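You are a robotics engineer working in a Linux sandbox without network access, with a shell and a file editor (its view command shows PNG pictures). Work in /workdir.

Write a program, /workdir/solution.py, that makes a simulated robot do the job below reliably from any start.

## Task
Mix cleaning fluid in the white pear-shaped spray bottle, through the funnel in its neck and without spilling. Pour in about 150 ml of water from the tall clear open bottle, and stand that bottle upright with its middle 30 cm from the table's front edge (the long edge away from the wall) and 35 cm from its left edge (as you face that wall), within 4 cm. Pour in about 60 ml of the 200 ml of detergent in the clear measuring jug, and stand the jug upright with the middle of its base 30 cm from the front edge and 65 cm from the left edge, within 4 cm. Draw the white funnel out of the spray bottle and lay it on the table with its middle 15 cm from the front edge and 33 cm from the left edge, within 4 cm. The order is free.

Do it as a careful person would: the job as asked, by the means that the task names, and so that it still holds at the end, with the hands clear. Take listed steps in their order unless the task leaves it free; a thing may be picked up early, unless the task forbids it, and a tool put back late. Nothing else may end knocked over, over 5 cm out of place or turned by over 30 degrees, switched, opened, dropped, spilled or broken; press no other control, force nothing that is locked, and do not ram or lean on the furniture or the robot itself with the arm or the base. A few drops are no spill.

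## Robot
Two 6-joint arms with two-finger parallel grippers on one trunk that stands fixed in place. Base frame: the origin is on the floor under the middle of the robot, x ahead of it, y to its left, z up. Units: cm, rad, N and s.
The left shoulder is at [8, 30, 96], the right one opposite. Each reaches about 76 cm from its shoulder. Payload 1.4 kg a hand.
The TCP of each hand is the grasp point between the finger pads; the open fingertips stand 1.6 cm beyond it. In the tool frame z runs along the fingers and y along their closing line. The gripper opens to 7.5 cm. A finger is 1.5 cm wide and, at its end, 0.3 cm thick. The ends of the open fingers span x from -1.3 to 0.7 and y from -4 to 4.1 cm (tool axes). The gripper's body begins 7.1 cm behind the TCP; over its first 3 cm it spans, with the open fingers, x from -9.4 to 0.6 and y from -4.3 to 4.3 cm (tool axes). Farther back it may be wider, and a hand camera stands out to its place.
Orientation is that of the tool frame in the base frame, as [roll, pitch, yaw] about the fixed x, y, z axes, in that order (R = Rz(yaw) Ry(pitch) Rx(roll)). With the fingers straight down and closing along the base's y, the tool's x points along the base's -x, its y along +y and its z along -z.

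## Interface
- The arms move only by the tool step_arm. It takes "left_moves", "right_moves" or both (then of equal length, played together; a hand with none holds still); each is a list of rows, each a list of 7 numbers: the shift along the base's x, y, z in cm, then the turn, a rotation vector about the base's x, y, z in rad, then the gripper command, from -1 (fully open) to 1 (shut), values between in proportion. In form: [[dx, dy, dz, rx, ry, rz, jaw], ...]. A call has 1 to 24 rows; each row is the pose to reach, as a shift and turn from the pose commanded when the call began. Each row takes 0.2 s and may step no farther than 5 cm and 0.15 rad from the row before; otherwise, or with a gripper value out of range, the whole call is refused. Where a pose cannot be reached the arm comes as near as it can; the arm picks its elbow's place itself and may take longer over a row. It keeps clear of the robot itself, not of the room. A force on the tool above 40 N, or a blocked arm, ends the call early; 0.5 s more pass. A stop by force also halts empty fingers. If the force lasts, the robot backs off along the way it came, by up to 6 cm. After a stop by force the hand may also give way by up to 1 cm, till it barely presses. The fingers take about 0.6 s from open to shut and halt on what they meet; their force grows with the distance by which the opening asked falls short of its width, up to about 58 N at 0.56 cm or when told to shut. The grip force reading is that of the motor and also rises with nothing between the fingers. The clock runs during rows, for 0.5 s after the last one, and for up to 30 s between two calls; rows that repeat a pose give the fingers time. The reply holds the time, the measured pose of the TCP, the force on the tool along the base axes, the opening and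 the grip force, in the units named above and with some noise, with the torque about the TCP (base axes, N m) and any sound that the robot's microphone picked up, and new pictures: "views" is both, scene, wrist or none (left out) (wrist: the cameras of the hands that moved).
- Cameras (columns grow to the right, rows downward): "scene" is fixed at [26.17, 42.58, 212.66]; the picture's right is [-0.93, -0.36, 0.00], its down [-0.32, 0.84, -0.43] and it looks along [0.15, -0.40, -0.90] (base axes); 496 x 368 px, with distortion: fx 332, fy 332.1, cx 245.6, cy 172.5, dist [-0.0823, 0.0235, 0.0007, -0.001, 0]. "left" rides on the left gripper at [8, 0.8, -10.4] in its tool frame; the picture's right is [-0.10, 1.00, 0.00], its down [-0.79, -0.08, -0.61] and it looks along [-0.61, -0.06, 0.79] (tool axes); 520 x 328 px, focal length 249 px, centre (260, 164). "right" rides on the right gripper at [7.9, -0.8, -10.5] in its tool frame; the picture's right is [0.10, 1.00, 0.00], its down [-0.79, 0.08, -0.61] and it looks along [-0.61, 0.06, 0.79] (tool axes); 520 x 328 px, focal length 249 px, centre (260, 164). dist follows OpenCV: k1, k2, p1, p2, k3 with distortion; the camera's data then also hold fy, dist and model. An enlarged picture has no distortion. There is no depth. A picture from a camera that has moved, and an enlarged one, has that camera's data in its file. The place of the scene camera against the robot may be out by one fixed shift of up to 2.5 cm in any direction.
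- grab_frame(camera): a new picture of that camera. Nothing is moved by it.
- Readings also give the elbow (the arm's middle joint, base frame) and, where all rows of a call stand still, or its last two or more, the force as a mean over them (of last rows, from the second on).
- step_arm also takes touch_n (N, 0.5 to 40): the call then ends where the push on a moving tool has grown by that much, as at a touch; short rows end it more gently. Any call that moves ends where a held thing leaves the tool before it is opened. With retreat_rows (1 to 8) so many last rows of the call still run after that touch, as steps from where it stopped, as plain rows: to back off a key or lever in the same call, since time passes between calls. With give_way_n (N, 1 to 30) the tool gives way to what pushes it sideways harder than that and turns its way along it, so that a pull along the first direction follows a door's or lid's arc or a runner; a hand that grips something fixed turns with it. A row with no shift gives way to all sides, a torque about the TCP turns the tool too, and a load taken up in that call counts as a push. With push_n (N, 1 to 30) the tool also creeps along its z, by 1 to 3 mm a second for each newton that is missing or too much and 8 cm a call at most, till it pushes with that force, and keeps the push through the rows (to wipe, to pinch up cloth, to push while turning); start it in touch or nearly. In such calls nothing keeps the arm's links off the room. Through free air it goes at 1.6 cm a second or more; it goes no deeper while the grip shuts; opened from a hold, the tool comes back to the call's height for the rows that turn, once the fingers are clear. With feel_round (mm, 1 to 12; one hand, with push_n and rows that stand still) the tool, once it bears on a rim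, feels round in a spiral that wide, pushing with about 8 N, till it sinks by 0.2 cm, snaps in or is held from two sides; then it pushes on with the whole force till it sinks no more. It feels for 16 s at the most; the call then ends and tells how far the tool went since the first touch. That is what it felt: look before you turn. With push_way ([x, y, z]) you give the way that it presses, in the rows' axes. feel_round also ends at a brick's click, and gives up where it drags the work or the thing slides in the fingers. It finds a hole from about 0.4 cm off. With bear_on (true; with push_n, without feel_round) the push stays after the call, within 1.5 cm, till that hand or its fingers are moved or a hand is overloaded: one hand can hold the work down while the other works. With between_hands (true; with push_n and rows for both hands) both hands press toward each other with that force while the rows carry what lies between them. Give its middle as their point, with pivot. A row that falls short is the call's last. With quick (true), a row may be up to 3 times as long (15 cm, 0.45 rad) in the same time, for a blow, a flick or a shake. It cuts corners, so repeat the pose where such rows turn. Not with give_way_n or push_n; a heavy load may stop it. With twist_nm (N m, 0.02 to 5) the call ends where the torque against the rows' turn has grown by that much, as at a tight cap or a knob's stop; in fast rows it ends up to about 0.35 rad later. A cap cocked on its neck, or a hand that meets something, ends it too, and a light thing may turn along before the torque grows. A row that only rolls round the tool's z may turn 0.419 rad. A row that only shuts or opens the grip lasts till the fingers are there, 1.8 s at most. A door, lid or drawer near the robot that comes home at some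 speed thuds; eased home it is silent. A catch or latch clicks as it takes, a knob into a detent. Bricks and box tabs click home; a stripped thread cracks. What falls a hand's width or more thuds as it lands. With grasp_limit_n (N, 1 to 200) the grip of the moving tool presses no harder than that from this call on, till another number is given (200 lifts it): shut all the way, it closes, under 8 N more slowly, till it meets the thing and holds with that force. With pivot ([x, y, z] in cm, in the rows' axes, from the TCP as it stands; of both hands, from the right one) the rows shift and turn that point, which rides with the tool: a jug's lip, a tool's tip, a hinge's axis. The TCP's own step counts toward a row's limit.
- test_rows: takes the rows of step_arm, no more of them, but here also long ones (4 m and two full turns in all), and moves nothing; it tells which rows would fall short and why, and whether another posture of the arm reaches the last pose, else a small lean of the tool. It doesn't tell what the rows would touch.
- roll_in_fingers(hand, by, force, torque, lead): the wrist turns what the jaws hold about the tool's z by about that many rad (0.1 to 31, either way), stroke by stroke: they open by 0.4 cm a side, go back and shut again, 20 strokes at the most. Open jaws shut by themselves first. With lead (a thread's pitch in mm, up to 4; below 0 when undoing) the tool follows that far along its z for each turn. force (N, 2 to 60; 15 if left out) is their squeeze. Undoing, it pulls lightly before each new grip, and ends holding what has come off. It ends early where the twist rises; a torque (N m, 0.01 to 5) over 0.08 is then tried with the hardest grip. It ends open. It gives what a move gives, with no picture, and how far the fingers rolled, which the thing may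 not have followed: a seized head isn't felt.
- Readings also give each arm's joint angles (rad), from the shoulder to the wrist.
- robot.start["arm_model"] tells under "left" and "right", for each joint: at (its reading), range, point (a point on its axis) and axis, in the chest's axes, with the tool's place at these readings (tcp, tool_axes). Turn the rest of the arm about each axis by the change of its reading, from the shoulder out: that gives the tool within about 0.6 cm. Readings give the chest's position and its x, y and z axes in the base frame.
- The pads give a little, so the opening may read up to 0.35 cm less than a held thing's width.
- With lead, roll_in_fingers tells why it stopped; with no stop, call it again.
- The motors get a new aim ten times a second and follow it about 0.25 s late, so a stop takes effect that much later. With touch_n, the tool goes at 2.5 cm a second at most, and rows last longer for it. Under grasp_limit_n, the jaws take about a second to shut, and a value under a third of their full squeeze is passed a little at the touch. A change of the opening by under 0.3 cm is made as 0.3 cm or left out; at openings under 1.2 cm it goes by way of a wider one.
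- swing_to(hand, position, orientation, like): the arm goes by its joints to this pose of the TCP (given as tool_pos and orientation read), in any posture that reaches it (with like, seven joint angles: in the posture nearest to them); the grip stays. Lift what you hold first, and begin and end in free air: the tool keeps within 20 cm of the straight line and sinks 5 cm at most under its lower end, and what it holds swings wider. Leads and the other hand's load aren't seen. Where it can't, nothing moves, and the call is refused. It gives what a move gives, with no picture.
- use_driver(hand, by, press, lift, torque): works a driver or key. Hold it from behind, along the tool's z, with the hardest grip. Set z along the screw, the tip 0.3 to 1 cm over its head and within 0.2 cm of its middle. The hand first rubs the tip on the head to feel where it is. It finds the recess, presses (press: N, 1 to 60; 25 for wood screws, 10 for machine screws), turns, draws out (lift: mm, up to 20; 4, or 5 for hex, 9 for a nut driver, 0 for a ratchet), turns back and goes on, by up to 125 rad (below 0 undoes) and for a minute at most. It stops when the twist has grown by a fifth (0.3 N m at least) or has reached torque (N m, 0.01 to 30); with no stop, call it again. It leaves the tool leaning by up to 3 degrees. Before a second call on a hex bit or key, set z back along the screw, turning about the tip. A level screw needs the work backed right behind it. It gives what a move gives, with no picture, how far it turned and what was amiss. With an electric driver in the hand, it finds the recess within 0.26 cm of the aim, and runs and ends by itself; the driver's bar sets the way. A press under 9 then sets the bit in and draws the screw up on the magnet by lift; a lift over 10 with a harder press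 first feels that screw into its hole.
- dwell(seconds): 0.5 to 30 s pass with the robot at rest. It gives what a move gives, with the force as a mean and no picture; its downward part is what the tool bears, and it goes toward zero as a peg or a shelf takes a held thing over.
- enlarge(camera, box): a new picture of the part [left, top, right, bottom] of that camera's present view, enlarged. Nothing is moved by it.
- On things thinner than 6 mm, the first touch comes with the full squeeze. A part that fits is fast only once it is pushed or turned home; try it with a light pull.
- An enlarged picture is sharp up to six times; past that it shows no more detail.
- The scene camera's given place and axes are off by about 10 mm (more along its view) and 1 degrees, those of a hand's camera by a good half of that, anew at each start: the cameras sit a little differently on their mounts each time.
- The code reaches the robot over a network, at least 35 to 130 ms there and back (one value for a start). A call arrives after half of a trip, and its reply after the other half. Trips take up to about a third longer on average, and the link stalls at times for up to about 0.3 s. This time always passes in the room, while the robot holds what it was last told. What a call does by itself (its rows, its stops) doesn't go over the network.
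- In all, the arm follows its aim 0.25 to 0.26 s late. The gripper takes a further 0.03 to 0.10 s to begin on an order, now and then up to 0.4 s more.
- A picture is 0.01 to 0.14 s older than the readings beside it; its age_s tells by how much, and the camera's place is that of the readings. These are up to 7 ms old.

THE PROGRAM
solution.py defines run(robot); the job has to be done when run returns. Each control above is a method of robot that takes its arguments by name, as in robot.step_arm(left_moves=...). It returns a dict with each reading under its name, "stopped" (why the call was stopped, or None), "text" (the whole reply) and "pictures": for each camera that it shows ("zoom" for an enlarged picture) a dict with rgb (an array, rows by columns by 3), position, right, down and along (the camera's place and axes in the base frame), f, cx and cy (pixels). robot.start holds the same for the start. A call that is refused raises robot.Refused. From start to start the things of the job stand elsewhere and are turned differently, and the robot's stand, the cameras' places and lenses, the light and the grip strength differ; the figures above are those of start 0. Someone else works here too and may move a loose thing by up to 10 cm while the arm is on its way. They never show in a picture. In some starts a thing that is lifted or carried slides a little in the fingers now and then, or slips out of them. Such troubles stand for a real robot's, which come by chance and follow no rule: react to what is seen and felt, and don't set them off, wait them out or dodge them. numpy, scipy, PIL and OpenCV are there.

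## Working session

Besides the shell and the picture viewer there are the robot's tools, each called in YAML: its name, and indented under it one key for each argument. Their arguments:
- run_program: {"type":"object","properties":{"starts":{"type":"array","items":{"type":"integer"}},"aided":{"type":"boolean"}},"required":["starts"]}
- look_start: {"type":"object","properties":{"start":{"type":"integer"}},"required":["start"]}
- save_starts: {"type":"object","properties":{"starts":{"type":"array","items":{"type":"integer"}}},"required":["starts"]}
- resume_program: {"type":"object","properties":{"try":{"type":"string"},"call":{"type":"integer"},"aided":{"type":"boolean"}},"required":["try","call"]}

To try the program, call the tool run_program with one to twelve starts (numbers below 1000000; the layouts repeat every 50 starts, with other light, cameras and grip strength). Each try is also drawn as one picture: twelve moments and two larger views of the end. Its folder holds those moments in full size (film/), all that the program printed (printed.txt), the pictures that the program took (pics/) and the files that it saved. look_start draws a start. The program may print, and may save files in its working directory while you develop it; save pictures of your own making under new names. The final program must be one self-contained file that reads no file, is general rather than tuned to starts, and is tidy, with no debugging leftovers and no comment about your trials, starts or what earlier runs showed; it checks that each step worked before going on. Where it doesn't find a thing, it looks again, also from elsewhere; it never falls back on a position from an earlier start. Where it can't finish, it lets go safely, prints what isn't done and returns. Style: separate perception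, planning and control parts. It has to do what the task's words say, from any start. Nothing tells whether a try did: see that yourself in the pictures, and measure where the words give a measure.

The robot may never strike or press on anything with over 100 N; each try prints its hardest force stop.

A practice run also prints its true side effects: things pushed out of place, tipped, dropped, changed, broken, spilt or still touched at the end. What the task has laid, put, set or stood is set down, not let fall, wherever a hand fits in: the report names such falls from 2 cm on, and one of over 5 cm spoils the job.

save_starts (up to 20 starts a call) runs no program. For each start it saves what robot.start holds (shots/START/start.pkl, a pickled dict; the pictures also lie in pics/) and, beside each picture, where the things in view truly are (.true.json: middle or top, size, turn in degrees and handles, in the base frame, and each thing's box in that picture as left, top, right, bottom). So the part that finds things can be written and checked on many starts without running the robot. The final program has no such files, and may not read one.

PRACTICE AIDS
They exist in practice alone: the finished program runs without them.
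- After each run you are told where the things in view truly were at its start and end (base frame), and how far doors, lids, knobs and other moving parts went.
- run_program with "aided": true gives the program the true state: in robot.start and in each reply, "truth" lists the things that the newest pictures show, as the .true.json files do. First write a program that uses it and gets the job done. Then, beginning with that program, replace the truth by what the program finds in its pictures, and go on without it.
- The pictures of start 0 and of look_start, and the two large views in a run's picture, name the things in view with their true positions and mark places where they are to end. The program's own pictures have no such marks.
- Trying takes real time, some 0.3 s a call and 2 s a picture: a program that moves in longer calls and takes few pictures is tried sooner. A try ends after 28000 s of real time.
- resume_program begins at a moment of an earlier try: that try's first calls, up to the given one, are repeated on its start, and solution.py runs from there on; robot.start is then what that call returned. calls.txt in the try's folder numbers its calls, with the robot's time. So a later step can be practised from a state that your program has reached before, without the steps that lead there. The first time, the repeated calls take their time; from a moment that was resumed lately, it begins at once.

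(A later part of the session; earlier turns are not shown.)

```bash
cd /workdir && wc -l dev/src/* && cat dev/src/70_handling.py
```

```text
  122 dev/src/10_geometry.py
   75 dev/src/20_shapes.py
  167 dev/src/25_things.py
   93 dev/src/27_robot.py
  178 dev/src/30_vision.py
   37 dev/src/32_gauge.py
   89 dev/src/34_scene.py
   58 dev/src/36_handcam.py
  201 dev/src/38_world.py
  330 dev/src/50_planning.py
   56 dev/src/55_dose.py
  167 dev/src/60_control.py
  235 dev/src/70_handling.py
  139 dev/src/80_job.py
 1947 total
# ----------------------------------------------------------------------------------------------
# Control: taking, leaving and pouring
# ----------------------------------------------------------------------------------------------

MOST_SLIDE = 1.8    # a vessel that has slid farther is put down and taken anew


class Hands:
    """What the two arms do among the things on the table."""

    def __init__(self, link):
        self.arms = [Arm(link, side) for side in SIDES]
        self.world = World(link, self.arms)

    def other(self, arm):
        return self.arms[arm is self.arms[0]]

    def get_ready(self):
        """Brings the hands out of the scene camera's view and finds where their cameras sit."""
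        for arm in self.arms:
            start = arm.aim[:3, 3]
            arm.move([tool_pose(start + 3 * UP, bearing(start - shoulder_of(arm.side)), 60 * DEG), rest_pose(arm.side)])
            for swivel in (-15, 15, 0):
                if arm.camera.calibrate():
                    break
                arm.move(rest_pose(arm.side) @ turn(x=swivel * DEG))
            else:
                raise Trouble(f"the {arm.side} camera does not see its fingers")

    def travel(self, arm, goal):
        space = Space(self.world, arm, arm.opening, arm.held, arm.hold)
        arm.move(space.route(arm.aim, goal), 0.6 if arm.held else 1.0)

    def park(self, arm):
        rest = arm.to_place(rest_pose(arm.side))
        if moved(arm.aim, rest) > 1:
            self.travel(arm, rest)

    def locate(self, thing):
        """Makes sure where a thing is: where it was, else anywhere on the table, else as seen from a hand."""
        world = self.world
        if thing in world.places and world.refresh(thing):
            return
        for arm in self.arms:
            self.park(arm)
        if thing in world.places and world.refresh(thing) or not world.survey([thing]):
            return
        for arm in [each for each in self.arms if not each.held]:
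            arm.set_opening(FULL_OPENING)
            self.travel(arm, lookout_pose(arm.side, world.table))
            found = world.search(arm, thing)
            self.park(arm)
            if found:
                return
        raise Trouble(f"the {thing.name} was not found")

    def take(self, thing, choice, stand=None):
        """Takes the thing as chosen and returns where it was. If it sits in a stand, the two are seen as one."""
        world, arm, grip, stand = self.world, choice.arm, choice.grip, stand or thing
        seat = inverse(world.places[stand]) @ choice.place
        self.park(self.other(arm))
        arm.set_opening(grip.opening)
        self.travel(arm, choice.place @ grip.way[0])
        world.sight(arm, stand)
        trail = [arm.goal]
        try:
            for look in range(3):
                arm.move(world.places[stand] @ seat @ grip.way[1], 0.7, trimmed=look > 0)
                arm.settle()
                if world.sight(arm, stand) < 0.4:
                    break
            place = world.places[stand] @ seat
            trail.insert(0, arm.goal)
            arm.move(place @ grip.way[1:], 0.4, trimmed=True)
            arm.settle()
            world.check_still()
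            arm.shut(thing, grip, place)
        except Trouble:
            arm.let_go(grip.opening)
            arm.move(arm.to_place(np.array(trail)), 0.4)
            raise
        del world.places[stand]
        return place

    def check_hold(self, arm):
        """Looks how the funnel has turned in the fingers. The clear vessels show too faintly from so near."""
        if arm.held is FUNNEL:
            with suppress(Trouble):
                self.world.sight_held(arm)

    def lift(self, arm, volume=0.0):
        arm.move(shift(z=np.array([0.3, LIFT])) @ arm.aim, 0.6, arm.burden(volume))
        arm.settle(0.8)
        self.check_hold(arm)
        drop = self.world.find_drop(arm)
        if drop > MOST_SLIDE:
            arm.note_slide(shift(z=-drop) @ arm.held_place)
            raise Trouble(f"the {arm.held.name} slid in the fingers")

    def leave(self, arm, place):
        """Sets the held thing down at this place and draws the fingers back from it."""
        self.travel(arm, shift(z=LIFT) @ place @ arm.hold)
        self.check_hold(arm)
        self.world.check_still()
        arm.move(shift(z=1.5) @ place @ arm.hold, 0.4)
        arm.settle(0.5)
        arm.move(shift(z=np.array([-0.4, -0.3])) @ place @ arm.hold, 0.3, [arm.load, arm.load * [1, 1, 1, 0]], True)
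        early = (arm.reading - arm.goal)[2, 3]
        if early > 1.3:
            arm.note_slide(shift(z=-early) @ arm.held_place)
            arm.move(shift(z=-0.3) @ place @ arm.hold, 0.3)
        away = place @ arm.present_grip().way[1]
        self.world.places[arm.held] = place
        arm.let_go(arm.grip.opening)
        arm.move(away, 0.4)

    def put(self, arm, goal, limit=2 * TOO_RISKY):
        self.check_hold(arm)
        place, cost = plan_put(self.world, arm, arm.held, arm.present_grip(), goal)
        if not cost < limit:
            raise Trouble(f"there is no room to put the {arm.held.name} down")
        self.leave(arm, place)


class Pour:
    """Tips the vessel in one hand over the funnel, a part of the dose at a time, while the other hand watches."""

    FLOW_TIME = 6.0

    def __init__(self, hands, arm, dose):
        self.hands, self.world, self.dose = hands, hands.world, dose
        self.arm, self.watcher, self.vessel = arm, hands.other(arm), arm.held
        self.stance = None
        self.tilt = 0.0
        self.seen = None    # the vessel's pose as the watcher last saw it

    def run(self):
        hands, world, arm, dose = self.hands, self.world, self.arm, self.dose
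        hands.park(self.watcher)
        world.check_still()
        self.stance, cost = plan_pour(world, arm, self.vessel, arm.present_grip(), dose.kept)
        if not cost < 2 * TOO_RISKY:
            raise Trouble(f"there is no room to pour from the {self.vessel.name}")
        hands.travel(arm, self._hand_at(0.0))
        hands.travel(self.watcher, plan_watch(world, self.watcher, arm, self.stance, dose.volume, dose.kept))
        bias = arm.bias
        try:
            self._pour_dose()
        finally:
            if arm.held:
                self._tip(0.0, 0.6)
            arm.bias = bias
        hands.park(self.watcher)

    def _pour_dose(self):
        dose = self.dose
        dose.begin()
        self._tip(WATCH_TILT, 0.6)
        self._line_up()
        dose.note_level(self._measure(dose.volume, 0.3 * dose.amount))
        for _ in range(9):
            if dose.done:
                return
            if (self.arm.hold - self.arm.grip.way[-1])[2, 3] > MOST_SLIDE:
                raise Trouble(f"the {self.vessel.name} slid in the fingers")
            dose.note_pour(self._trickle())
            self._look()
            dose.note_level(self._measure(dose.volume, 0.25 * dose.amount))
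        raise Trouble(f"too little runs out of the {self.vessel.name}")

    def _hand_at(self, tilts):
        return pour_poses(self.world.places[SPRAYER], self.vessel, self.stance, tilts) @ self.arm.hold

    def _tip(self, tilt, pace, trimmed=False):
        """Tips the vessel to this tilt, allowing for the weight that runs out."""
        tilts = np.linspace(self.tilt, tilt, 10)
        loads = [self.arm.burden(self.dose.left_at(max(each, self.tilt)), each) for each in tilts]
        self.arm.move(self._hand_at(tilts), pace, loads, trimmed)
        self.tilt = tilt

    def _line_up(self):
        """Finds how the vessel stands to the funnel. What is amiss is laid to the arm, unless it is a long slide."""
        arm = self.arm
        self.world.sight(self.watcher, SPRAYER, enlarged=True)
        self.seen = self.world.watch(self.watcher, arm, (3 if self.vessel is JUG else 1.2) * DEG)
        slide = (inverse(arm.held_place) @ self.seen)[2, 3]
        if slide < -MOST_SLIDE:
            arm.note_slide(arm.held_place @ shift(z=slide))
        arm.bias = difference(self.seen @ arm.hold, arm.reading)

    def _look(self):
        """Checks that the funnel is where it was; tells whether the vessel still lies as it did in the fingers."""
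        arm = self.arm
        self.world.check_seen(self.watcher, SPRAYER)
        self.seen = self.world.watch(self.watcher, arm, 1.5 * DEG)
        along, _, deep = (inverse(arm.pose) @ self.seen @ arm.hold)[:3, 3]
        steady = np.hypot(along, deep / 2) < 0.7
        if not steady:
            arm.note_slide(self.seen)
        return steady

    def _measure(self, expected, doubt):
        """The detergent shows to the watcher; water only to a camera that looks up at its surface from near by."""
        if self.vessel is JUG:
            return self.world.gauge(self.watcher, JUG, self.seen, expected, doubt)
        for _ in range(3):
            self._tip(0.0, 0.6)
            volume = self._measure_water(expected, doubt)
            self._tip(WATCH_TILT, 0.6)
            if self._look():
                return volume
        raise Trouble(f"the {self.vessel.name} keeps sliding in the fingers")

    def _measure_water(self, expected, doubt):
        for guess in (expected, expected - 70, expected + 70):
            self.arm.move(gauge_pose(self._hand_at(0.0), guess), 0.5)
            self.arm.wait(1.0)
            with suppress(Trouble):
                return self.world.gauge(self.arm, BOTTLE, self.arm.held_place, expected, doubt)
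        raise Trouble(f"the level in the {self.vessel.name} does not show")

    def _trickle(self):
        """Lets the next part of the dose run out; returns the tilt at which it did."""
        arm, aim = self.arm, self.dose.next_tilt
        try:
            self._tip(self.dose.brink - 5 * DEG, 0.4)
            arm.settle()
            self._tip(aim - 1.5 * DEG, 0.12, trimmed=True)
            self._tip(self.tilt + np.clip(aim - tilt_of(arm.held_place), 0, 3 * DEG), 0.12, trimmed=True)
            arm.wait(self.FLOW_TIME)
            return tilt_of(arm.held_place)
        finally:
            if arm.held:
                self.tilt = tilt_of(arm.aim @ inverse(arm.hold))
                self._tip(WATCH_TILT, 0.5, trimmed=True)
```

```bash
cd /workdir && cat dev/src/80_job.py dev/src/55_dose.py dev/src/60_control.py
```

```text
# ----------------------------------------------------------------------------------------------
# The job
# ----------------------------------------------------------------------------------------------

GOALS = {BOTTLE: (30, 35), JUG: (30, 65), FUNNEL: (15, 33)}     # from the table's front and left edges
NEAR_ENOUGH = 3.2
TRIES = 5


class Job:
    """The steps in their order, each tried again from what is seen until it has worked."""

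    def __init__(self, robot):
        self.hands = Hands(Link(robot))
        self.world = self.hands.world
        self.doses = {BOTTLE: Dose(BOTTLE, "water", 150, 270), JUG: Dose(JUG, "detergent", 60, 200)}
        self.origins = {}       # where each thing was last taken from
        self.placed = set()     # the things that were seen at their goals

    def goal(self, thing):
        front, left = GOALS[thing]
        return apply(self.world.table, (front, -left, 0))

    def undone(self):
        return ([f"pouring the {dose.name}" for dose in self.doses.values() if not dose.done]
                + [f"putting the {thing.name} in its place" for thing in GOALS if thing not in self.placed])

    def due(self):
        """The things that there is something to do with now."""
        vessels = [vessel for vessel, dose in self.doses.items() if not dose.done or vessel not in self.placed]
        poured = all(dose.done for dose in self.doses.values())
        return vessels + [FUNNEL] * (poured and FUNNEL not in self.placed)

    def carry_out(self):
        self.hands.get_ready()
        for thing in self.world.survey([SPRAYER, JUG, BOTTLE]):
            self.hands.locate(thing)
        failures = dict.fromkeys(GOALS, 0)
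        while self.due():
            thing = min(self.due(), key=lambda each: failures[each] // 2)
            if failures[thing] >= TRIES or any(arm.held for arm in self.hands.arms):
                raise Trouble(f"the {thing.name} could not be dealt with")
            try:
                self.serve(thing)
            except Trouble as trouble:
                print(f"Trying again, as {trouble}.")
                failures[thing] += 1
                self.free_hands()
            if not self.due():
                self.free_hands()
                for each in GOALS:
                    self.check_place(each)

    def serve(self, thing):
        """Does what is left to do with one thing."""
        to_pour = thing in self.doses and not self.doses[thing].done
        if not to_pour and thing in self.world.places and self.check_place(thing):
            return
        self.placed.discard(thing)
        arm = self.fetch_funnel() if thing is FUNNEL else self.fetch_vessel(thing)
        if to_pour:
            despite_moves(lambda: Pour(self.hands, arm, self.doses[thing]).run())
        despite_moves(lambda: self.hands.put(arm, self.goal(thing)))
        self.hands.park(arm)
        if not self.check_place(thing):
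            raise Trouble(f"the {thing.name} is off its place")

    def check_place(self, thing):
        self.placed.discard(thing)
        self.hands.locate(thing)
        middle = apply(self.world.places[thing], FUNNEL_MIDDLE if thing is FUNNEL else thing.middle)
        if np.linalg.norm((middle - self.goal(thing))[:2]) < NEAR_ENOUGH:
            self.placed.add(thing)
        return thing in self.placed

    def fetch_vessel(self, vessel):
        """Lifts the vessel with a grip fit for pouring, after turning it where that is needed; returns the arm."""
        hands, dose = self.hands, self.doses[vessel]
        for _ in range(4):
            hands.locate(vessel)
            choice = plan_vessel(self.world, vessel, None if dose.done else dose.kept, self.goal(vessel))
            self.origins[vessel] = hands.take(vessel, choice)[:3, 3]
            hands.lift(choice.arm, dose.volume)
            if choice.target is None:
                return choice.arm
            hands.leave(choice.arm, choice.target)
        raise Trouble(f"the {vessel.name} does not come round")

    def fetch_funnel(self):
        """Draws the funnel out of the spray bottle, or lifts it from the table; returns the arm."""
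        hands, world = self.hands, self.world
        if SPRAYER not in world.places and world.refresh(SPRAYER, world.places[BARE_SPRAYER]):
            del world.places[BARE_SPRAYER]
        if SPRAYER in world.places:
            hands.locate(SPRAYER)
            choice = cheapest(draw_choices(world, self.goal(FUNNEL)), "draw the funnel")
            place = hands.take(FUNNEL, choice, SPRAYER)
            world.places[BARE_SPRAYER] = place @ shift(z=-FUNNEL_SEAT)
            choice.arm.move(draw_poses(place, choice.arm, choice.target) @ choice.arm.hold, 0.3, choice.arm.burden())
            choice.arm.settle(0.8)
        else:
            hands.locate(FUNNEL)
            choice = cheapest(pick_up_choices(world, self.goal(FUNNEL)), "pick the funnel up")
            self.origins[FUNNEL] = apply(hands.take(FUNNEL, choice), FUNNEL_MIDDLE)
            hands.lift(choice.arm)
        return choice.arm

    def free_hands(self):
        """Puts down what a hand holds, at its goal, where it came from or wherever there is room; parks the arms."""
        for arm in sorted(self.hands.arms, key=lambda each: each.held is not None):
            if arm.held:
                spares = apply(self.world.table, lattice([12, 22], np.arange(-15, -90, -15), [0]))
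                spots = [self.origins.get(arm.held, self.goal(arm.held)), self.goal(arm.held), *spares]
                for limit, spot in product((TOO_RISKY, np.inf), spots):
                    if arm.held:
                        with suppress(Trouble):
                            self.hands.put(arm, spot, limit)
            with suppress(Trouble):
                self.hands.park(arm)


def despite_moves(step):
    """Does a step, and does it anew when a thing is found to have moved."""
    for _ in range(3):
        with suppress(Moved):
            return step()
    return step()


def run(robot):
    job = Job(robot)
    try:
        job.carry_out()
    except Trouble as trouble:
        print(f"Giving up, as {trouble}.")
        job.free_hands()
    for dose in job.doses.values():
        print(f"Poured about {dose.poured:.0f} ml of {dose.name}.")
    print("Not done: " + ", ".join(job.undone()) + "." if job.undone() else "All done.")
class Dose:
    """How much is to be poured from a vessel, and how far to tip it for the next part of that."""

    def __init__(self, vessel, name, amount, usual_fill):
        self.vessel, self.name, self.amount = vessel, name, amount
        self.volume = usual_fill    # what the vessel holds now
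        self.fill = None            # what it was first seen to hold
        self.lag = 0.0              # how much farther it has to be tipped than its shape says
        self.flowed = False
        self.last_pour = None       # the tilt of a pour that is not yet measured, and the volume before it

    @property
    def poured(self):
        return 0.0 if self.fill is None else self.fill - self.volume

    @property
    def kept(self):
        """What is to stay in the vessel."""
        return self.volume + self.poured - self.amount

    @property
    def done(self):
        return self.poured > 0.93 * self.amount

    @property
    def brink(self):
        """The tilt at which it begins to run."""
        return self.vessel.tilt_keeping(self.volume) + self.lag

    @property
    def next_tilt(self):
        missing = self.amount - self.poured
        share = 0.4 if not self.flowed else 0.65 if missing > 0.3 * self.amount else 0.9
        return self.vessel.tilt_keeping(self.volume - share * missing) + self.lag

    def left_at(self, tilt):
        return min(self.volume, self.vessel.capacity(max(tilt - self.lag, 0)))

    def begin(self):
        """Forgets what was learnt with another grip or stance."""
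        self.lag, self.flowed, self.last_pour = -0.5 * DEG, False, None

    def note_pour(self, tilt):
        self.last_pour, self.volume = (tilt, self.volume), self.left_at(tilt)

    def note_level(self, volume):
        """Takes a measured volume, and learns from it how the last pour went."""
        if self.last_pour:
            tilt, before = self.last_pour
            lag, ran = tilt - self.vessel.tilt_keeping(volume), before - volume > 0.05 * self.amount
            if abs(lag) > 5 * DEG:
                raise Trouble(f"the level in the {self.vessel.name} does not go with how far it was tipped")
            self.lag, self.flowed = lag if ran else max(lag, self.lag), self.flowed or ran
        self.volume, self.last_pour = volume, None
        if self.fill is None:
            self.fill = volume
# ----------------------------------------------------------------------------------------------
# Control: one arm
# ----------------------------------------------------------------------------------------------


class Link:
    """Passes calls on to the robot and keeps its newest readings, since a hand at rest still creeps."""

    def __init__(self, robot):
        self.robot = robot
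        self.start, self.readings = robot.start, dict(robot.start)

    def call(self, control, **arguments):
        try:
            reply = getattr(self.robot, control)(**arguments)
        except self.robot.Refused as refusal:
            raise Trouble(f"the robot refused {control}: {refusal}") from None
        self.readings.update(reply)
        return reply


class Arm:
    """One arm. Its joints are soft, so every command leads its goal by what the load will pull it down."""

    ROW_SHIFT, ROW_TURN, ROW_WEIGHT = 3.2, 0.11, 0.9    # the most that one row changes at full pace
    ROWS = 24
    MOST_TRIM = np.array([2.0] * 3 + [0.05] * 3)

    def __init__(self, link, side):
        self.link, self.side = link, side
        self.camera = HandCamera(link, side)
        self.bias = np.zeros(6)                 # shift and turn of the hand, from its reading to its place
        self.sighted_at = None                  # the reading at which the bias was last found
        self.held = self.grip = None            # the thing in the fingers, and how it was taken
        self.hold = None                        # the tool's pose in that thing's frame
        self.load = np.zeros(4)                 # centre of gravity in the tool's frame, and weight
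        self.trim = np.zeros(6)                 # what is added to the commands against friction
        self.jaw = -1.0
        self.goal = self.sent = self.reading    # what the arm should read, and what it was told for that

    @property
    def reading(self):
        return reading_pose(self.link.readings, self.side)

    @property
    def opening(self):
        return self.link.readings[self.side + "_gripper_width"]

    def to_place(self, readings):
        return nudge(self.bias, readings[..., :3, 3]) @ readings

    def to_reading(self, poses):
        return nudge(-self.bias, poses[..., :3, 3]) @ poses

    @property
    def pose(self):
        """Where the tool is."""
        return self.to_place(self.reading)

    @property
    def aim(self):
        """Where the tool is meant to be."""
        return self.to_place(self.goal)

    @property
    def eye(self):
        """Where the hand's camera is."""
        return self.pose @ self.camera.mount

    @property
    def held_place(self):
        return self.pose @ inverse(self.hold)

    def balls(self, pose=None):
        pose = self.pose if pose is None else pose
        links = arm_balls(self.side, joints_for(self.side, self.to_reading(pose))[0]) + np.r_[self.bias[:3], 0]
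        return np.r_[place_balls(pose, hand_balls(self.opening)), links]

    def _lead(self, readings, loads):
        """The commands for these goals, kept just inside of what the joints can do."""
        joints, _ = joints_for(self.side, nudge(self.trim, readings[..., :3, 3]) @ readings)
        joints = np.clip(joints - sag(self.side, joints, loads), *(JOINT_RANGES + [0.015, -0.015]).T)
        joints[..., 2] = np.maximum(joints[..., 2], ELBOW_KINK + 0.2)
        return skeleton(self.side, joints)[2]

    def _send(self, commands, **options):
        rows = [[*map(float, difference(command, self.sent)), float(self.jaw)] for command in commands]
        reply = self.link.call("step_arm", **{self.side + "_moves": rows}, **options)
        self.sent = commands[-1]
        if reply.get("stopped") or "out of reach" in reply["text"]:
            self.wait(1.5)
            self.goal, self.trim = self.reading, np.zeros(6)
            self.sent = self._lead(self.reading, self.load)
            self._check_held()
            raise Trouble(f"the {self.side} arm stopped: {reply.get('stopped') or 'out of reach'}")
        self._check_held()

    def _check_held(self):
        if self.held and self.opening < self.grip.widths[0]:
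            name, self.held, self.load = self.held.name, None, np.zeros(4)
            raise Trouble(f"the {name} slipped out of the {self.side} hand")

    def move(self, poses, pace=1.0, loads=None, trimmed=False):
        """Goes straight through these poses, easing in and out, while the load changes to those given."""
        self.trim = self.trim * trimmed
        knots = np.concatenate([[self.goal], self.to_reading(np.reshape(poses, (-1, 4, 4)))])
        loads = np.r_[[self.load], np.broadcast_to(self.load if loads is None else loads, (len(knots) - 1, 4))]
        steps = np.array([difference(end, start) for start, end in zip(knots, knots[1:])])
        efforts = np.max([np.linalg.norm(steps[:, :3], axis=1) / self.ROW_SHIFT,
                          np.linalg.norm(steps[:, 3:], axis=1) / self.ROW_TURN,
                          np.abs(np.diff(loads[:, 3])) / self.ROW_WEIGHT], 0)
        times = np.r_[0, np.cumsum(efforts / pace + 1e-3)]
        calls = int(np.ceil(times[-1] / (self.ROWS - 2)))
        count = min(int(np.ceil(times[-1] / calls)) + 2, self.ROWS)
        speeds = np.tile(np.minimum(np.minimum(np.arange(count), np.arange(count)[::-1]) + 1, 3), calls)
        moments = np.minimum(np.cumsum(speeds) / speeds.sum(), 1) * times[-1]
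        for part in moments.reshape(calls, count):
            values = np.stack([np.interp(part, times, column) for column in np.c_[knots[:, :3, 3], loads].T], -1)
            goals = make_pose(values[:, :3], Slerp(times, Rotation.from_matrix(knots[:, :3, :3]))(part).as_rotvec())
            if joints_for(self.side, goals)[1].min() < -0.12:
                raise Trouble(f"the {self.side} arm does not reach that far")
            self.goal, self.load = goals[-1], values[-1, 3:]
            self._send(self._lead(goals, values[:, 3:]))

    def settle(self, within=0.25):
        """Makes up for what friction has left between the tool and its goal."""
        for _ in range(2):
            miss = difference(self.goal, self.reading)
            if np.linalg.norm(miss[:3]) + 5 * np.linalg.norm(miss[3:]) < within:
                return
            if np.linalg.norm(miss[:3]) > 3.5:
                raise Trouble(f"something holds the {self.side} hand back")
            self.trim = np.clip(self.trim + miss, -self.MOST_TRIM, self.MOST_TRIM)
            self._send(between(self.sent, self._lead(self.goal, self.load)))

    def wait(self, seconds):
        self.link.call("dwell", seconds=seconds)

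    def set_opening(self, opening):
        """The fingers take this opening during the next move."""
        self.jaw = 1 - 2 * opening / FULL_OPENING

    def shut(self, thing, grip, place):
        self.set_opening(0)
        self._send([self.sent] * 3, grasp_limit_n=grip.force)
        if not grip.widths[0] < self.opening < grip.widths[1]:
            raise Trouble(f"the fingers missed the {thing.name}")
        self.held, self.grip, self.hold = thing, grip, inverse(place) @ self.pose

    def note_slide(self, place):
        """Takes from a seen pose of the held thing as much as can come from its sliding between the pads."""
        change = difference(inverse(self.pose) @ place @ self.hold, np.eye(4)) * [1, 0, 1, 0, 1, 0]
        change[4] *= abs(change[4]) > 5 * DEG
        self.hold = self.hold @ inverse(make_pose(change[:3], change[3:]))

    def let_go(self, opening):
        self.held = None
        self.set_opening(opening)
        self._send([self.sent] * 2)

    def burden(self, volume=0.0, tilt=0.0):
        """The load that the held thing makes."""
        return place_balls(inverse(self.hold), self.held.load(volume, tilt)[None])[0]

    def present_grip(self):
        """The grip, put right for how the thing lies in the fingers now."""
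        return self.grip._replace(way=self.hold @ inverse(self.grip.way[-1]) @ self.grip.way)
```

```bash
cd /workdir && cat dev/src/38_world.py dev/src/36_handcam.py dev/src/32_gauge.py dev/src/25_things.py
```

```text
# ----------------------------------------------------------------------------------------------
# Perception: where everything is
#
# Places are kept in the scene camera's frame. Each arm has a bias that leads from its readings to
# that frame; it is renewed whenever the hand's camera sees a thing whose place is known.
# ----------------------------------------------------------------------------------------------

# Fits better than these are trusted.
SURE = {SPRAYER: 0.62, BARE_SPRAYER: 0.55, JUG: 0.55, BOTTLE: 0.42, FUNNEL: 0.7}
SURE_FROM_HAND = 0.4
CLEARLY_BETTER = 0.06   # a fit has to be this much better than what is believed to replace it


def moved(pose, origin):
    return float(np.linalg.norm(pose[:3, 3] - origin[:3, 3]))


class World:
    """The table, the things on it, and the looks that keep their places up to date."""

    def __init__(self, link, arms):
        self.scene = SceneCamera(link)
        self.arms = arms
        self.table = None
        self.places = {}                        # the poses of the things that are not in a hand
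        self.clutter = np.zeros((0, 4))
        self.blind_spots = np.zeros((0, 3))     # places from which a hand's camera failed to see

    def balls(self, *but):
        """Balls that fill the things and the arms, but for those named."""
        places = {**self.places, **{arm.held: arm.held_place for arm in self.arms if arm.held}}
        parts = [place_balls(place, thing.balls) for thing, place in places.items() if thing not in but]
        return np.concatenate([np.zeros((0, 4)), *parts, *(arm.balls() for arm in self.arms if arm not in but)])

    def _hide_others(self, picture, camera, point, *but):
        """Leaves out of the picture whatever is in front of the point."""
        balls = place_balls(inverse(camera), self.balls(*but) + [0, 0, 0, 0.4])
        picture.hide_balls(balls[np.linalg.norm(balls[:, :3], axis=1) < np.linalg.norm(point - camera[:3, 3])])

    def _free_spots(self, thing):
        """All spots on the near part of the table that no other thing takes."""
        spots = apply(self.table, lattice(np.arange(1, 50, 0.5), np.arange(-110, -2, 0.5), [0]))[:, :2]
        for other, place in self.places.items():
            if other is not thing:
                spots = spots[np.linalg.norm(spots - apply(place, other.middle)[:2], axis=1) > 6]
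        return spots

    # From the scene camera

    def survey(self, things):
        """Looks the whole table over for these things; returns those that were not seen."""
        panorama, camera = self.scene.panorama(), self.scene.pose
        if self.table is None:
            self.table, camera = self.scene.find_table(panorama), self.scene.pose
        unseen = []
        for thing in things:
            panorama.hide_balls(place_balls(inverse(camera), self.balls(thing)))
            if not self.refresh(thing, find_on_table(panorama, camera, thing, self._free_spots(thing))[0]):
                unseen.append(thing)
        panorama.hide_balls(place_balls(inverse(camera), self.balls() + [0, 0, 0, 2.5]))
        self.clutter = self.scene.find_clutter(panorama, self.table)
        return unseen

    def _close_up(self, thing, place, reach):
        picture = self.scene.close_up(apply(place, thing.middle), 14 + reach)
        self._hide_others(picture, self.scene.pose, place[:3, 3], thing)
        return picture

    def refresh(self, thing, guess=None):
        """Looks closely for a thing at a guessed place, or where it was and around there; tells whether it was seen."""
        known, guess = guess is None, self.places[thing] if guess is None else guess
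        camera, middle = self.scene.pose, apply(guess, thing.middle)[:2]
        picture, view = self._close_up(thing, guess, 2), inverse(camera) @ guess
        share = share_shown(picture, thing.outline, view)
        if share < 0.35:
            return False
        place, quality = find_on_table(picture, camera, thing, middle + lattice(span(2, 0.35), span(2, 0.35)))
        if quality > SURE[thing]:
            if not known or quality > agreement_near(picture, thing.outline, view, thing.middle) + CLEARLY_BETTER:
                self.places[thing] = make_pose(place[:3, 3] - guess[:3, 3]) @ guess if thing.round else place
            return True
        if not known or share < 0.6:
            return False
        picture = self._close_up(thing, guess, 12)
        picture.hide_balls(place_balls(inverse(camera), self.balls(thing)))
        place, quality = find_on_table(picture, camera, thing, middle + lattice(span(12, 0.35), span(12, 0.35)))
        return quality > 0.8 * SURE[thing] and self.refresh(thing, place)

    def find_drop(self, arm):
        """How much lower than expected the thing hangs that an arm has just lifted."""
        thing, place = arm.held, arm.held_place
        picture, view = self._close_up(thing, place, 2), inverse(self.scene.pose)
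        drops = np.arange(0, LIFT + 2, 0.75)
        fits = [refine(picture, thing.outline, lambda step: view @ nudge(step, arm.pose[:3, 3]) @ lower,
                       np.zeros(6), [0.35, 0.35, 0.6] + [2 * DEG] * 3, (7, 5, 3, 2)) for lower in shift(z=-drops) @ place]
        best = np.argmax([quality for _, quality in fits] - CLEARLY_BETTER * (drops > 1))
        return drops[best] - fits[best][0][2]

    def check_still(self):
        """Makes sure that nothing on the table has moved; returns the things that were seen."""
        before = dict(self.places)
        seen = [thing for thing in before if self.refresh(thing)]
        for thing in seen:
            if moved(self.places[thing], before[thing]) > 1.5:
                raise Moved(f"the {thing.name} has moved")
        return seen

    # From the hands

    def search(self, arm, thing):
        """Looks the table over from a hand, which first takes its bearings from what is known."""
        for landmark in set(self.places) - {thing}:
            with suppress(Trouble):
                self.sight(arm, landmark)
        picture = arm.camera.look(arm.opening)
        picture.hide_balls(place_balls(inverse(arm.eye), self.balls(thing, arm)))
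        place, quality = find_on_table(picture, arm.eye, thing, self._free_spots(thing))
        if quality > SURE_FROM_HAND + 0.12:
            self.places[thing] = place
        return quality > SURE_FROM_HAND + 0.12

    def _fit_from(self, arm, thing, pose_of, spread, enlarged):
        """Fits unknowns to what a hand's camera shows of the thing. Also tells whether they clearly differ from 0."""
        expected = pose_of(np.zeros(len(spread)))

        def cleared(picture):
            self._hide_others(picture, arm.eye, apply(arm.eye @ expected, thing.middle), thing, arm)
            for holder in self.arms:
                for corners in gripper_blocks(holder.opening) * (holder.held is thing and holder is not arm):
                    picture.hide(apply(inverse(arm.eye) @ holder.pose, corners), 2)
            return picture

        picture = cleared(arm.camera.look(arm.opening))
        values, quality = fit(picture, thing.side_view, pose_of, spread)
        if quality < SURE_FROM_HAND:
            self.blind_spots = np.r_[self.blind_spots, [arm.eye[:3, 3]]]
            raise Trouble(f"the {arm.side} hand does not see the {thing.name}")
        if enlarged:
            picture = cleared(arm.camera.close_up(arm.opening, place_balls(pose_of(values), thing.balls)))
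            values, quality = refine(picture, thing.side_view, pose_of, values, spread, (8, 5, 3, 3, 2))
        return values, quality > agreement_near(picture, thing.side_view, expected, thing.middle) + CLEARLY_BETTER

    def sight(self, arm, thing, enlarged=False):
        """Looks at a thing on the table from the hand; returns how far it was from where the arm expected it."""
        expected = inverse(arm.pose) @ self.places[thing]
        confirmed = thing in self.check_still()
        place, reading = self.places[thing], arm.reading
        tied = any(each.sighted_at is not None for each in self.arms)
        fresh = arm.sighted_at is not None and len(between(reading, arm.sighted_at, 14, 25 * DEG)) == 1
        bias = arm.bias * [1, 1, 1 if fresh else 0.5, 1, 1, 1]
        spread = [1.0 if tied else 2.5] * 2 + [0.4 if fresh else 0.6] + [(1.3 if fresh else 3) * DEG] * 3 + [2 * DEG]

        def pose_of(values):
            hand = nudge(bias + values[..., :6], reading[:3, 3]) @ reading
            return inverse(hand @ arm.camera.mount) @ place @ turn(z=values[..., 6])

        values, _ = self._fit_from(arm, thing, pose_of, spread, enlarged)
        drift = values[:3] * [1, 1, 0] * (tied and not confirmed)
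        self.places[thing] = make_pose(-drift) @ place @ turn(z=values[6])
        arm.bias, arm.sighted_at = bias + values[:6] - np.r_[drift, 0, 0, 0], reading
        for other in self.arms:
            if other.sighted_at is None:
                other.bias[:2] = arm.bias[:2]
        surprise = moved(inverse(arm.pose) @ self.places[thing], expected)
        if fresh and surprise > 2.5:
            raise Moved(f"the {thing.name} is not where it was")
        return surprise

    def check_seen(self, arm, thing):
        """Makes sure that a thing is still where this hand, which has not moved, last saw it."""
        self.check_still()
        view = inverse(arm.eye) @ self.places[thing]
        values, changed = self._fit_from(arm, thing, lambda step: view @ nudge(step, thing.middle),
                                         [1, 1, 0.1] + [0.3 * DEG] * 3, False)
        if changed and np.linalg.norm(values[:3]) > 0.7:
            raise Moved(f"the {thing.name} has moved")

    def sight_held(self, arm):
        """Looks from the hand at how the thing lies in its fingers."""
        view, hold = inverse(arm.hold @ arm.camera.mount), arm.hold
        values, changed = self._fit_from(arm, arm.held, lambda step: view @ nudge(step, hold[:3, 3]),
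                                         [0.6] * 3 + [4 * DEG] * 3, False)
        if changed:
            arm.hold = inverse(nudge(values, hold[:3, 3])) @ hold

    def watch(self, watcher, arm, play):
        """The pose of the held thing, as the other hand sees it; it is expected to be turned by about this play."""
        place, centre = arm.held_place, arm.hold[:3, 3]
        view = inverse(watcher.eye) @ place
        values, _ = self._fit_from(watcher, arm.held, lambda step: view @ nudge(step, centre),
                                   [0.8, 0.8, 1.6, play, play, play], True)
        return place @ nudge(values, centre)

    @staticmethod
    def gauge(viewer, vessel, place, expected, doubt):
        """What the vessel holds, by the latest picture of the viewer's camera."""
        volume, clearness = read_gauge(viewer.camera.latest, vessel, inverse(viewer.eye) @ place, place[2, :3],
                                       expected, doubt)
        if clearness < 0.55:
            raise Trouble(f"the level in the {vessel.name} does not show")
        return volume
# ----------------------------------------------------------------------------------------------
# Perception: the hand cameras
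# ----------------------------------------------------------------------------------------------


def reading_pose(reply, side):
    pose = make_pose(reply[side + "_tool_pos"])
    pose[:3, :3] = Rotation.from_euler("xyz", reply[side + "_orientation"]).as_matrix()
    return pose


class HandCamera:
    """The camera on a hand. The fingers that it sees tell where it really sits."""

    def __init__(self, link, side):
        self.link, self.side = link, side
        self.data = link.start["pictures"][side]
        self.mount = inverse(reading_pose(link.start, side)) @ camera_pose(self.data)
        self.latest = None

    def _take(self, box=None):
        if box is None:
            return as_picture(self.link.call("grab_frame", camera=self.side)["pictures"][self.side])
        return as_picture(self.link.call("enlarge", camera=self.side, box=box)["pictures"]["zoom"])

    def calibrate(self):
        """Fits the mount to the open fingers, seen against something light; tells whether that worked."""
        given = self.mount
        values, quality = fit(self._take(), finger_outline(self.side),
                              lambda step: inverse(nudge(step, given[:3, 3]) @ given), [0.6] * 3 + [0.4 * DEG] * 3)
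        if quality > 0.6:
            self.mount = nudge(values, given[:3, 3]) @ given
        return quality > 0.6

    def _mask(self, picture, opening):
        for corners in gripper_blocks(opening):
            picture.hide(apply(inverse(self.mount), corners), int(4 * picture.focal / self.data["f"]))
        return picture

    def covers(self, points):
        """Which points, given in the tool's frame, would be in view past the open fingers."""
        picture = self._mask(as_picture(self.data), FULL_OPENING)
        return picture.shows(picture.project(apply(inverse(self.mount), points)))

    def look(self, opening, box=None):
        """A picture, or an enlarged part of one, with the gripper left out."""
        self.latest = self._mask(self._take(box), opening)
        return self.latest

    def close_up(self, opening, balls):
        """An enlarged picture of balls given in the camera's frame."""
        size = np.array(self.data["rgb"].shape[1::-1])
        reaches = 1.3 * balls[:, 3:] + 0.8
        corners = np.r_[balls[:, :2] - reaches, balls[:, :2] + reaches]
        pixels = [self.data["cx"], self.data["cy"]] + self.data["f"] * corners / np.tile(balls[:, 2:3], (2, 1))
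        part = size * min(1.0, (np.ptp(pixels, axis=0) / size).max())
        corner = np.clip((pixels.min(0) + pixels.max(0) - part) / 2, 0, size - part)
        return self.look(opening, [int(value) for value in np.r_[corner, corner + part]])
def without_print(picture, width):
    """The picture's shades (as logarithms) without strokes and glints of up to this many pixels across."""
    brush = cv2.getStructuringElement(cv2.MORPH_ELLIPSE, (int(width) | 1,) * 2)
    shades = np.log(cv2.GaussianBlur(picture.rgb.mean(2), (0, 0), 0.8) + 5)
    return cv2.morphologyEx(cv2.morphologyEx(shades, cv2.MORPH_CLOSE, brush), cv2.MORPH_OPEN, brush)


def read_gauge(picture, vessel, view, up, expected, doubt):
    """How much the vessel holds, and how clearly (to 1) that shows: the picture darkens at the liquid's upper edge.

    view is the vessel's pose in the camera's frame; up is given in the vessel's frame.
    """
    step, eye = 0.025, inverse(view)[:3, 3]
    low, high = (vessel.filled(max(expected + 3 * side * doubt, 20), up)[-1] for side in (-1, 1))
    offsets = span((high - low) @ up / 2 + 0.5, step)
    middle = vessel.waterlines((low + high) @ up / 2, up)[0].mean(0)
    shades = without_print(picture, 0.4 * picture.focal / np.linalg.norm(eye - middle))
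    readings = []
    for lean in make_pose(rotvec=span(5 * DEG, 1 * DEG)[:, None] * unit(eye - middle)):
        normal = apply(lean, up)
        levels = middle @ normal + offsets
        lines = vessel.waterlines(levels, normal)
        pixels = picture.project(apply(view, lines))
        facing = dot(np.cross(np.gradient(lines, axis=1), normal), unit(eye - lines))
        widths = np.maximum(facing * np.sign(levels - eye @ normal)[:, None], 0)
        shown = widths * picture.shows(pixels)
        strip = sample(shades, pixels)
        sharp, broad = (ndimage.gaussian_filter1d(strip, blur, axis=0, order=1) * blur for blur in (3, 12))
        rise = (np.tanh(sharp / 0.03) + np.tanh(broad / 0.04)) / 2
        clearness = (rise * shown).sum(1) / (0.7 * shown.sum(1) + 0.3 * widths.sum(1) + 1e-6)
        volumes = np.interp(levels, levels[::8], [vessel.volume_under(level, normal) for level in levels[::8]])
        merits = clearness - 0.02 * ((volumes - expected) / doubt) ** 2
        readings.append(np.c_[merits, volumes, clearness])
    merits, volumes, clearness = np.concatenate(readings).T
    best = merits.argmax()
    weights = np.exp((merits - merits[best]) / 0.03) * (np.abs(volumes - volumes[best]) < 8)
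    return float(np.average(volumes, weights=weights)), float(clearness[best])
def jug_rim(radius, height):
    """The jug's rim with its spout, which points along x."""
    angle = np.linspace(-np.pi, np.pi, 361)
    return curve((radius + spout_bulge(angle))[:, None] * heading(angle) + height * UP)


def spout_bulge(angle):
    """How far the jug's rim stands out at this angle from its spout."""
    return np.interp(np.abs(angle) / DEG, [0, 4, 8, 14, 20, 28, 36], [1.22, 1.14, 0.96, 0.61, 0.29, 0.07, 0])


def funnel_rim(height):
    """The funnel's rim with its tab, which points along x."""
    tab = np.r_[[[4.75, -1, 0]], [5.72, 0, 0] + 0.96 * heading(np.linspace(-1.8, 1.8, 20)), [[4.75, 1, 0]]]
    return joined(curve(4.87 * heading(np.linspace(0.25, 2 * np.pi - 0.25, 80)) + height * UP),
                  curve(tab + height * UP, 0.2))


def column(*levels):
    """Balls (x, y, z, radius) on the axis, from (height, radius) pairs."""
    return np.array([(0, 0, height, radius) for height, radius in levels], float)


def wreath(distance, height, radius, count):
    centres = distance * heading(np.arange(count) * 2 * np.pi / count) + height * UP
    return np.c_[centres, np.full(count, radius)]


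def place_balls(pose, balls):
    centres = apply(pose, balls[:, :3])
    return np.concatenate([centres, np.broadcast_to(balls[:, 3:], centres[..., :1].shape)], -1)


class Thing:
    """What is known of a thing beforehand: its outline, its weight, and balls that fill it, for keeping clear."""

    def __init__(self, name, height, weight, balls, outline, body=None, side_view=None, rests=(np.eye(4),)):
        self.name = name
        self.middle = height / 2 * UP
        self.weight = weight
        self.balls = balls
        self.outline = outline
        self.round = body is None
        self.body = body or outline             # the part of the outline that is the same all round
        self.side_view = side_view or outline   # the edges that show best from near by, against the wall
        self.rests = rests                      # the poses in which it may be found on the table

    def load(self, volume=0.0, tilt=0.0):
        """Its centre of gravity and its weight."""
        return np.r_[self.middle, self.weight]


class Vessel(Thing):
    """A thing that is poured from, over a lip on its +x side."""

    CELL = 0.25

    def __init__(self, *traits, bore, **views):
        super().__init__(*traits, **views)
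        self.bore = np.array(bore, float)       # (inner radius, height) from the floor up to the lip
        self.lip = np.insert(self.bore[-1], 1, 0)
        heights = np.arange(self.bore[0, 1] + self.CELL / 2, self.lip[2], self.CELL)
        cells = lattice(span(6, self.CELL), span(6, self.CELL), heights)
        shares = np.clip((self.radius_at(cells[:, 2]) - np.hypot(cells[:, 0], cells[:, 1])) / self.CELL + 0.5, 0, 1)
        self.cells, self.volumes = cells[shares > 0], shares[shares > 0] * self.CELL ** 3

    def radius_at(self, heights):
        return np.interp(heights, self.bore[:, 1], self.bore[:, 0])

    def waterlines(self, levels, up):
        """For each level, measured along up: the loop in which that surface meets the wall and the floor."""
        around, levels = heading(np.arange(0, 360, 4) * DEG), np.reshape(levels, (-1, 1))
        radii = self.bore[0, 0]
        for _ in range(3):
            heights = np.maximum((levels - radii * (around @ up)) / up[2], self.bore[0, 1])
            radii = self.radius_at(heights)
        points = radii[..., None] * around + heights[..., None] * UP
        slope = up * [1, 1, 0]
        return points - (points @ up - levels)[..., None] * slope / max(slope @ slope, 0.01)

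    def volume_under(self, level, up):
        """What the vessel holds up to this level; up is given in its own frame."""
        return float(self.volumes @ np.clip((level - self.cells @ up) / self.CELL + 0.5, 0, 1))

    def capacity(self, tilt):
        """What stays in at this tilt toward the lip."""
        up = turn(y=tilt)[2, :3]
        return self.volume_under(self.lip @ up, up)

    def tilt_keeping(self, volume):
        """The tilt toward the lip at which just this much stays in."""
        tilts = np.arange(100, 10, -2) * DEG
        return float(np.interp(volume, [self.capacity(tilt) for tilt in tilts], tilts))

    def filled(self, volume, up):
        """The cells that this much liquid fills, from the lowest to the highest."""
        order = np.argsort(self.cells @ up)
        return self.cells[order[:np.searchsorted(np.cumsum(self.volumes[order]), volume) + 1]]

    def load(self, volume=0.0, tilt=0.0):
        liquid = LIQUID_WEIGHT * volume
        centre = self.filled(volume, turn(y=tilt)[2, :3]).mean(0)
        return np.r_[(self.weight * self.middle + liquid * centre) / (self.weight + liquid), self.weight + liquid]


LIQUID_WEIGHT = 0.0099  # N / ml
TABLE_HEIGHT = 92.0
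LIFT = 3.5              # things are carried this high over the table
TABLE_DEPTH, TABLE_WIDTH, TABLE_THICKNESS = 81.3, 119.4, 1.6

FUNNEL_SEAT = 12.6      # height of the funnel's tip in the spray bottle
FUNNEL_HEIGHT = 9.7
FUNNEL_MIDDLE = (0.95, 0, FUNNEL_HEIGHT / 2)
FUNNEL_CONE = [(1.08, 3.95), (4.6, 8.55), (4.66, 9.55)]
FUNNEL_BALLS = np.r_[column((0.6, 0.7), (2, 0.8), (3.4, 1.1), (5.5, 2.0)), wreath(2.3, 7.3, 1.4, 8),
                     wreath(3.9, 8.8, 1.1, 16), [[5.8, 0, 9.3, 0.9]]]
FUNNEL_LYING = shift(-4.4, 0, 0.45) @ turn(y=65 * DEG)
FUNNEL_UPTURNED = shift(z=FUNNEL_HEIGHT) @ turn(x=np.pi)
FUNNEL_WALL = [(0, 0), (0.5, 0), (0.72, 3.2)] + FUNNEL_CONE
FUNNEL = Thing("funnel", FUNNEL_HEIGHT, 0.2, FUNNEL_BALLS, solid(FUNNEL_WALL, funnel_rim(FUNNEL_HEIGHT)),
               body=solid(FUNNEL_WALL, ring(4.87, FUNNEL_HEIGHT)),
               rests=[*turn(z=np.arange(0, 360, 15) * DEG) @ FUNNEL_LYING, FUNNEL_UPTURNED])

PEAR = [(0, 0), (4.22, 0), (4.89, 0.5), (5.25, 1.2), (5.4, 2.2), (5.32, 3.5), (4.68, 6), (3.57, 9), (2.35, 12),
        (1.76, 13.5), (1.33, 14.2), (1.33, 16.5)]
BARE_SPRAYER = Thing("spray bottle", 16.5, 0.5, column((3, 5.6), (7, 4.3), (10, 3.2), (12.8, 2.2), (15.3, 1.7)),
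                     solid(PEAR, ring(1.3, 16.5)))
SPRAYER_WALL = PEAR + [(radius, height + FUNNEL_SEAT) for radius, height in FUNNEL_CONE]
SPRAYER_TOP = FUNNEL_SEAT + FUNNEL_HEIGHT
SPRAYER = Thing("spray bottle with the funnel", SPRAYER_TOP, 0.7,
                np.r_[BARE_SPRAYER.balls, place_balls(shift(z=FUNNEL_SEAT), FUNNEL_BALLS)],
                solid(SPRAYER_WALL, funnel_rim(SPRAYER_TOP)), body=solid(SPRAYER_WALL, ring(4.87, SPRAYER_TOP)))

BOTTLE = Vessel("water bottle", 22.9, 0.6,
                np.r_[column(*((height, 3.05) for height in np.linspace(3, 18.4, 8))),
                      wreath(1.9, 1, 1.2, 6), wreath(1.3, 22.1, 1.0, 6)],
                joined(revolved([(0, 0), (2.42, 0), (2.75, 0.17), (2.87, 0.55), (2.87, 19.0), (2.17, 20.3),
                                 (2.12, 22.9), (0, 22.9)]), ring(2.11, 22.85)),
                bore=[(2.75, 1.5), (2.75, 19.0), (2.0, 20.3), (2.0, 22.9)])

JUG_WALL = [(0, 0), (4.75, 0), (5.05, 0.35), (5.95, 14.2)]
JUG_BORE = [(4.78, 0.45), (5.76, 14.4)]
JUG_HANDLE = bent_bar([(-6.2, 13.22), (-7.8, 13.33), (-8.5, 13.2), (-9.1, 12.8), (-9.5, 12.2), (-9.63, 11.5),
                       (-9.3, 3.4)], 1.05, 2.25)
JUG = Vessel("measuring jug", 14.5, 1.75,
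             np.r_[wreath(3.6, 1.6, 1.9, 10), wreath(3.4, 5, 2.3, 8), wreath(3.6, 9, 2.3, 8),
                   wreath(4.5, 13, 1.7, 14), [[6.2, 0, 13.7, 1.0], [-7.3, 0, 13.2, 1.2]],
                   [(-9.4, 0, height, 1.2) for height in np.linspace(3.8, 12.5, 6)]],
             solid(JUG_WALL, jug_rim(5.97, 14.47), JUG_HANDLE), body=solid(JUG_WALL, ring(5.97, 14.47)),
             side_view=solid(JUG_BORE, ring(*JUG_BORE[0]), jug_rim(5.82, 14.42), JUG_HANDLE), bore=JUG_BORE)


def table_outline(eye):
    """The table's silhouette. Its frame lies at the front left corner of the top; x points to the wall."""
    corners = np.array([(0, 0, 0), (0, -TABLE_WIDTH, 0), (TABLE_DEPTH, -TABLE_WIDTH, 0), (TABLE_DEPTH, 0, 0)])
    edges = []
    for start, end in zip(corners, np.roll(corners, -1, 0)):
        along = unit(end - start)
        drop = TABLE_THICKNESS * UP * (np.cross(along, UP) @ (eye - start) > 0)
        edges.append(curve([start + 5 * along - drop, end - 5 * along - drop], 1.0))
    return joined(*edges)(eye)


def standing(places):
    """The pose(s) of a thing upright on the table, from (x, y, yaw)."""
    x, y, yaw = np.moveaxis(np.asarray(places, float), -1, 0)
    return shift(x, y, TABLE_HEIGHT) @ turn(z=yaw)
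```

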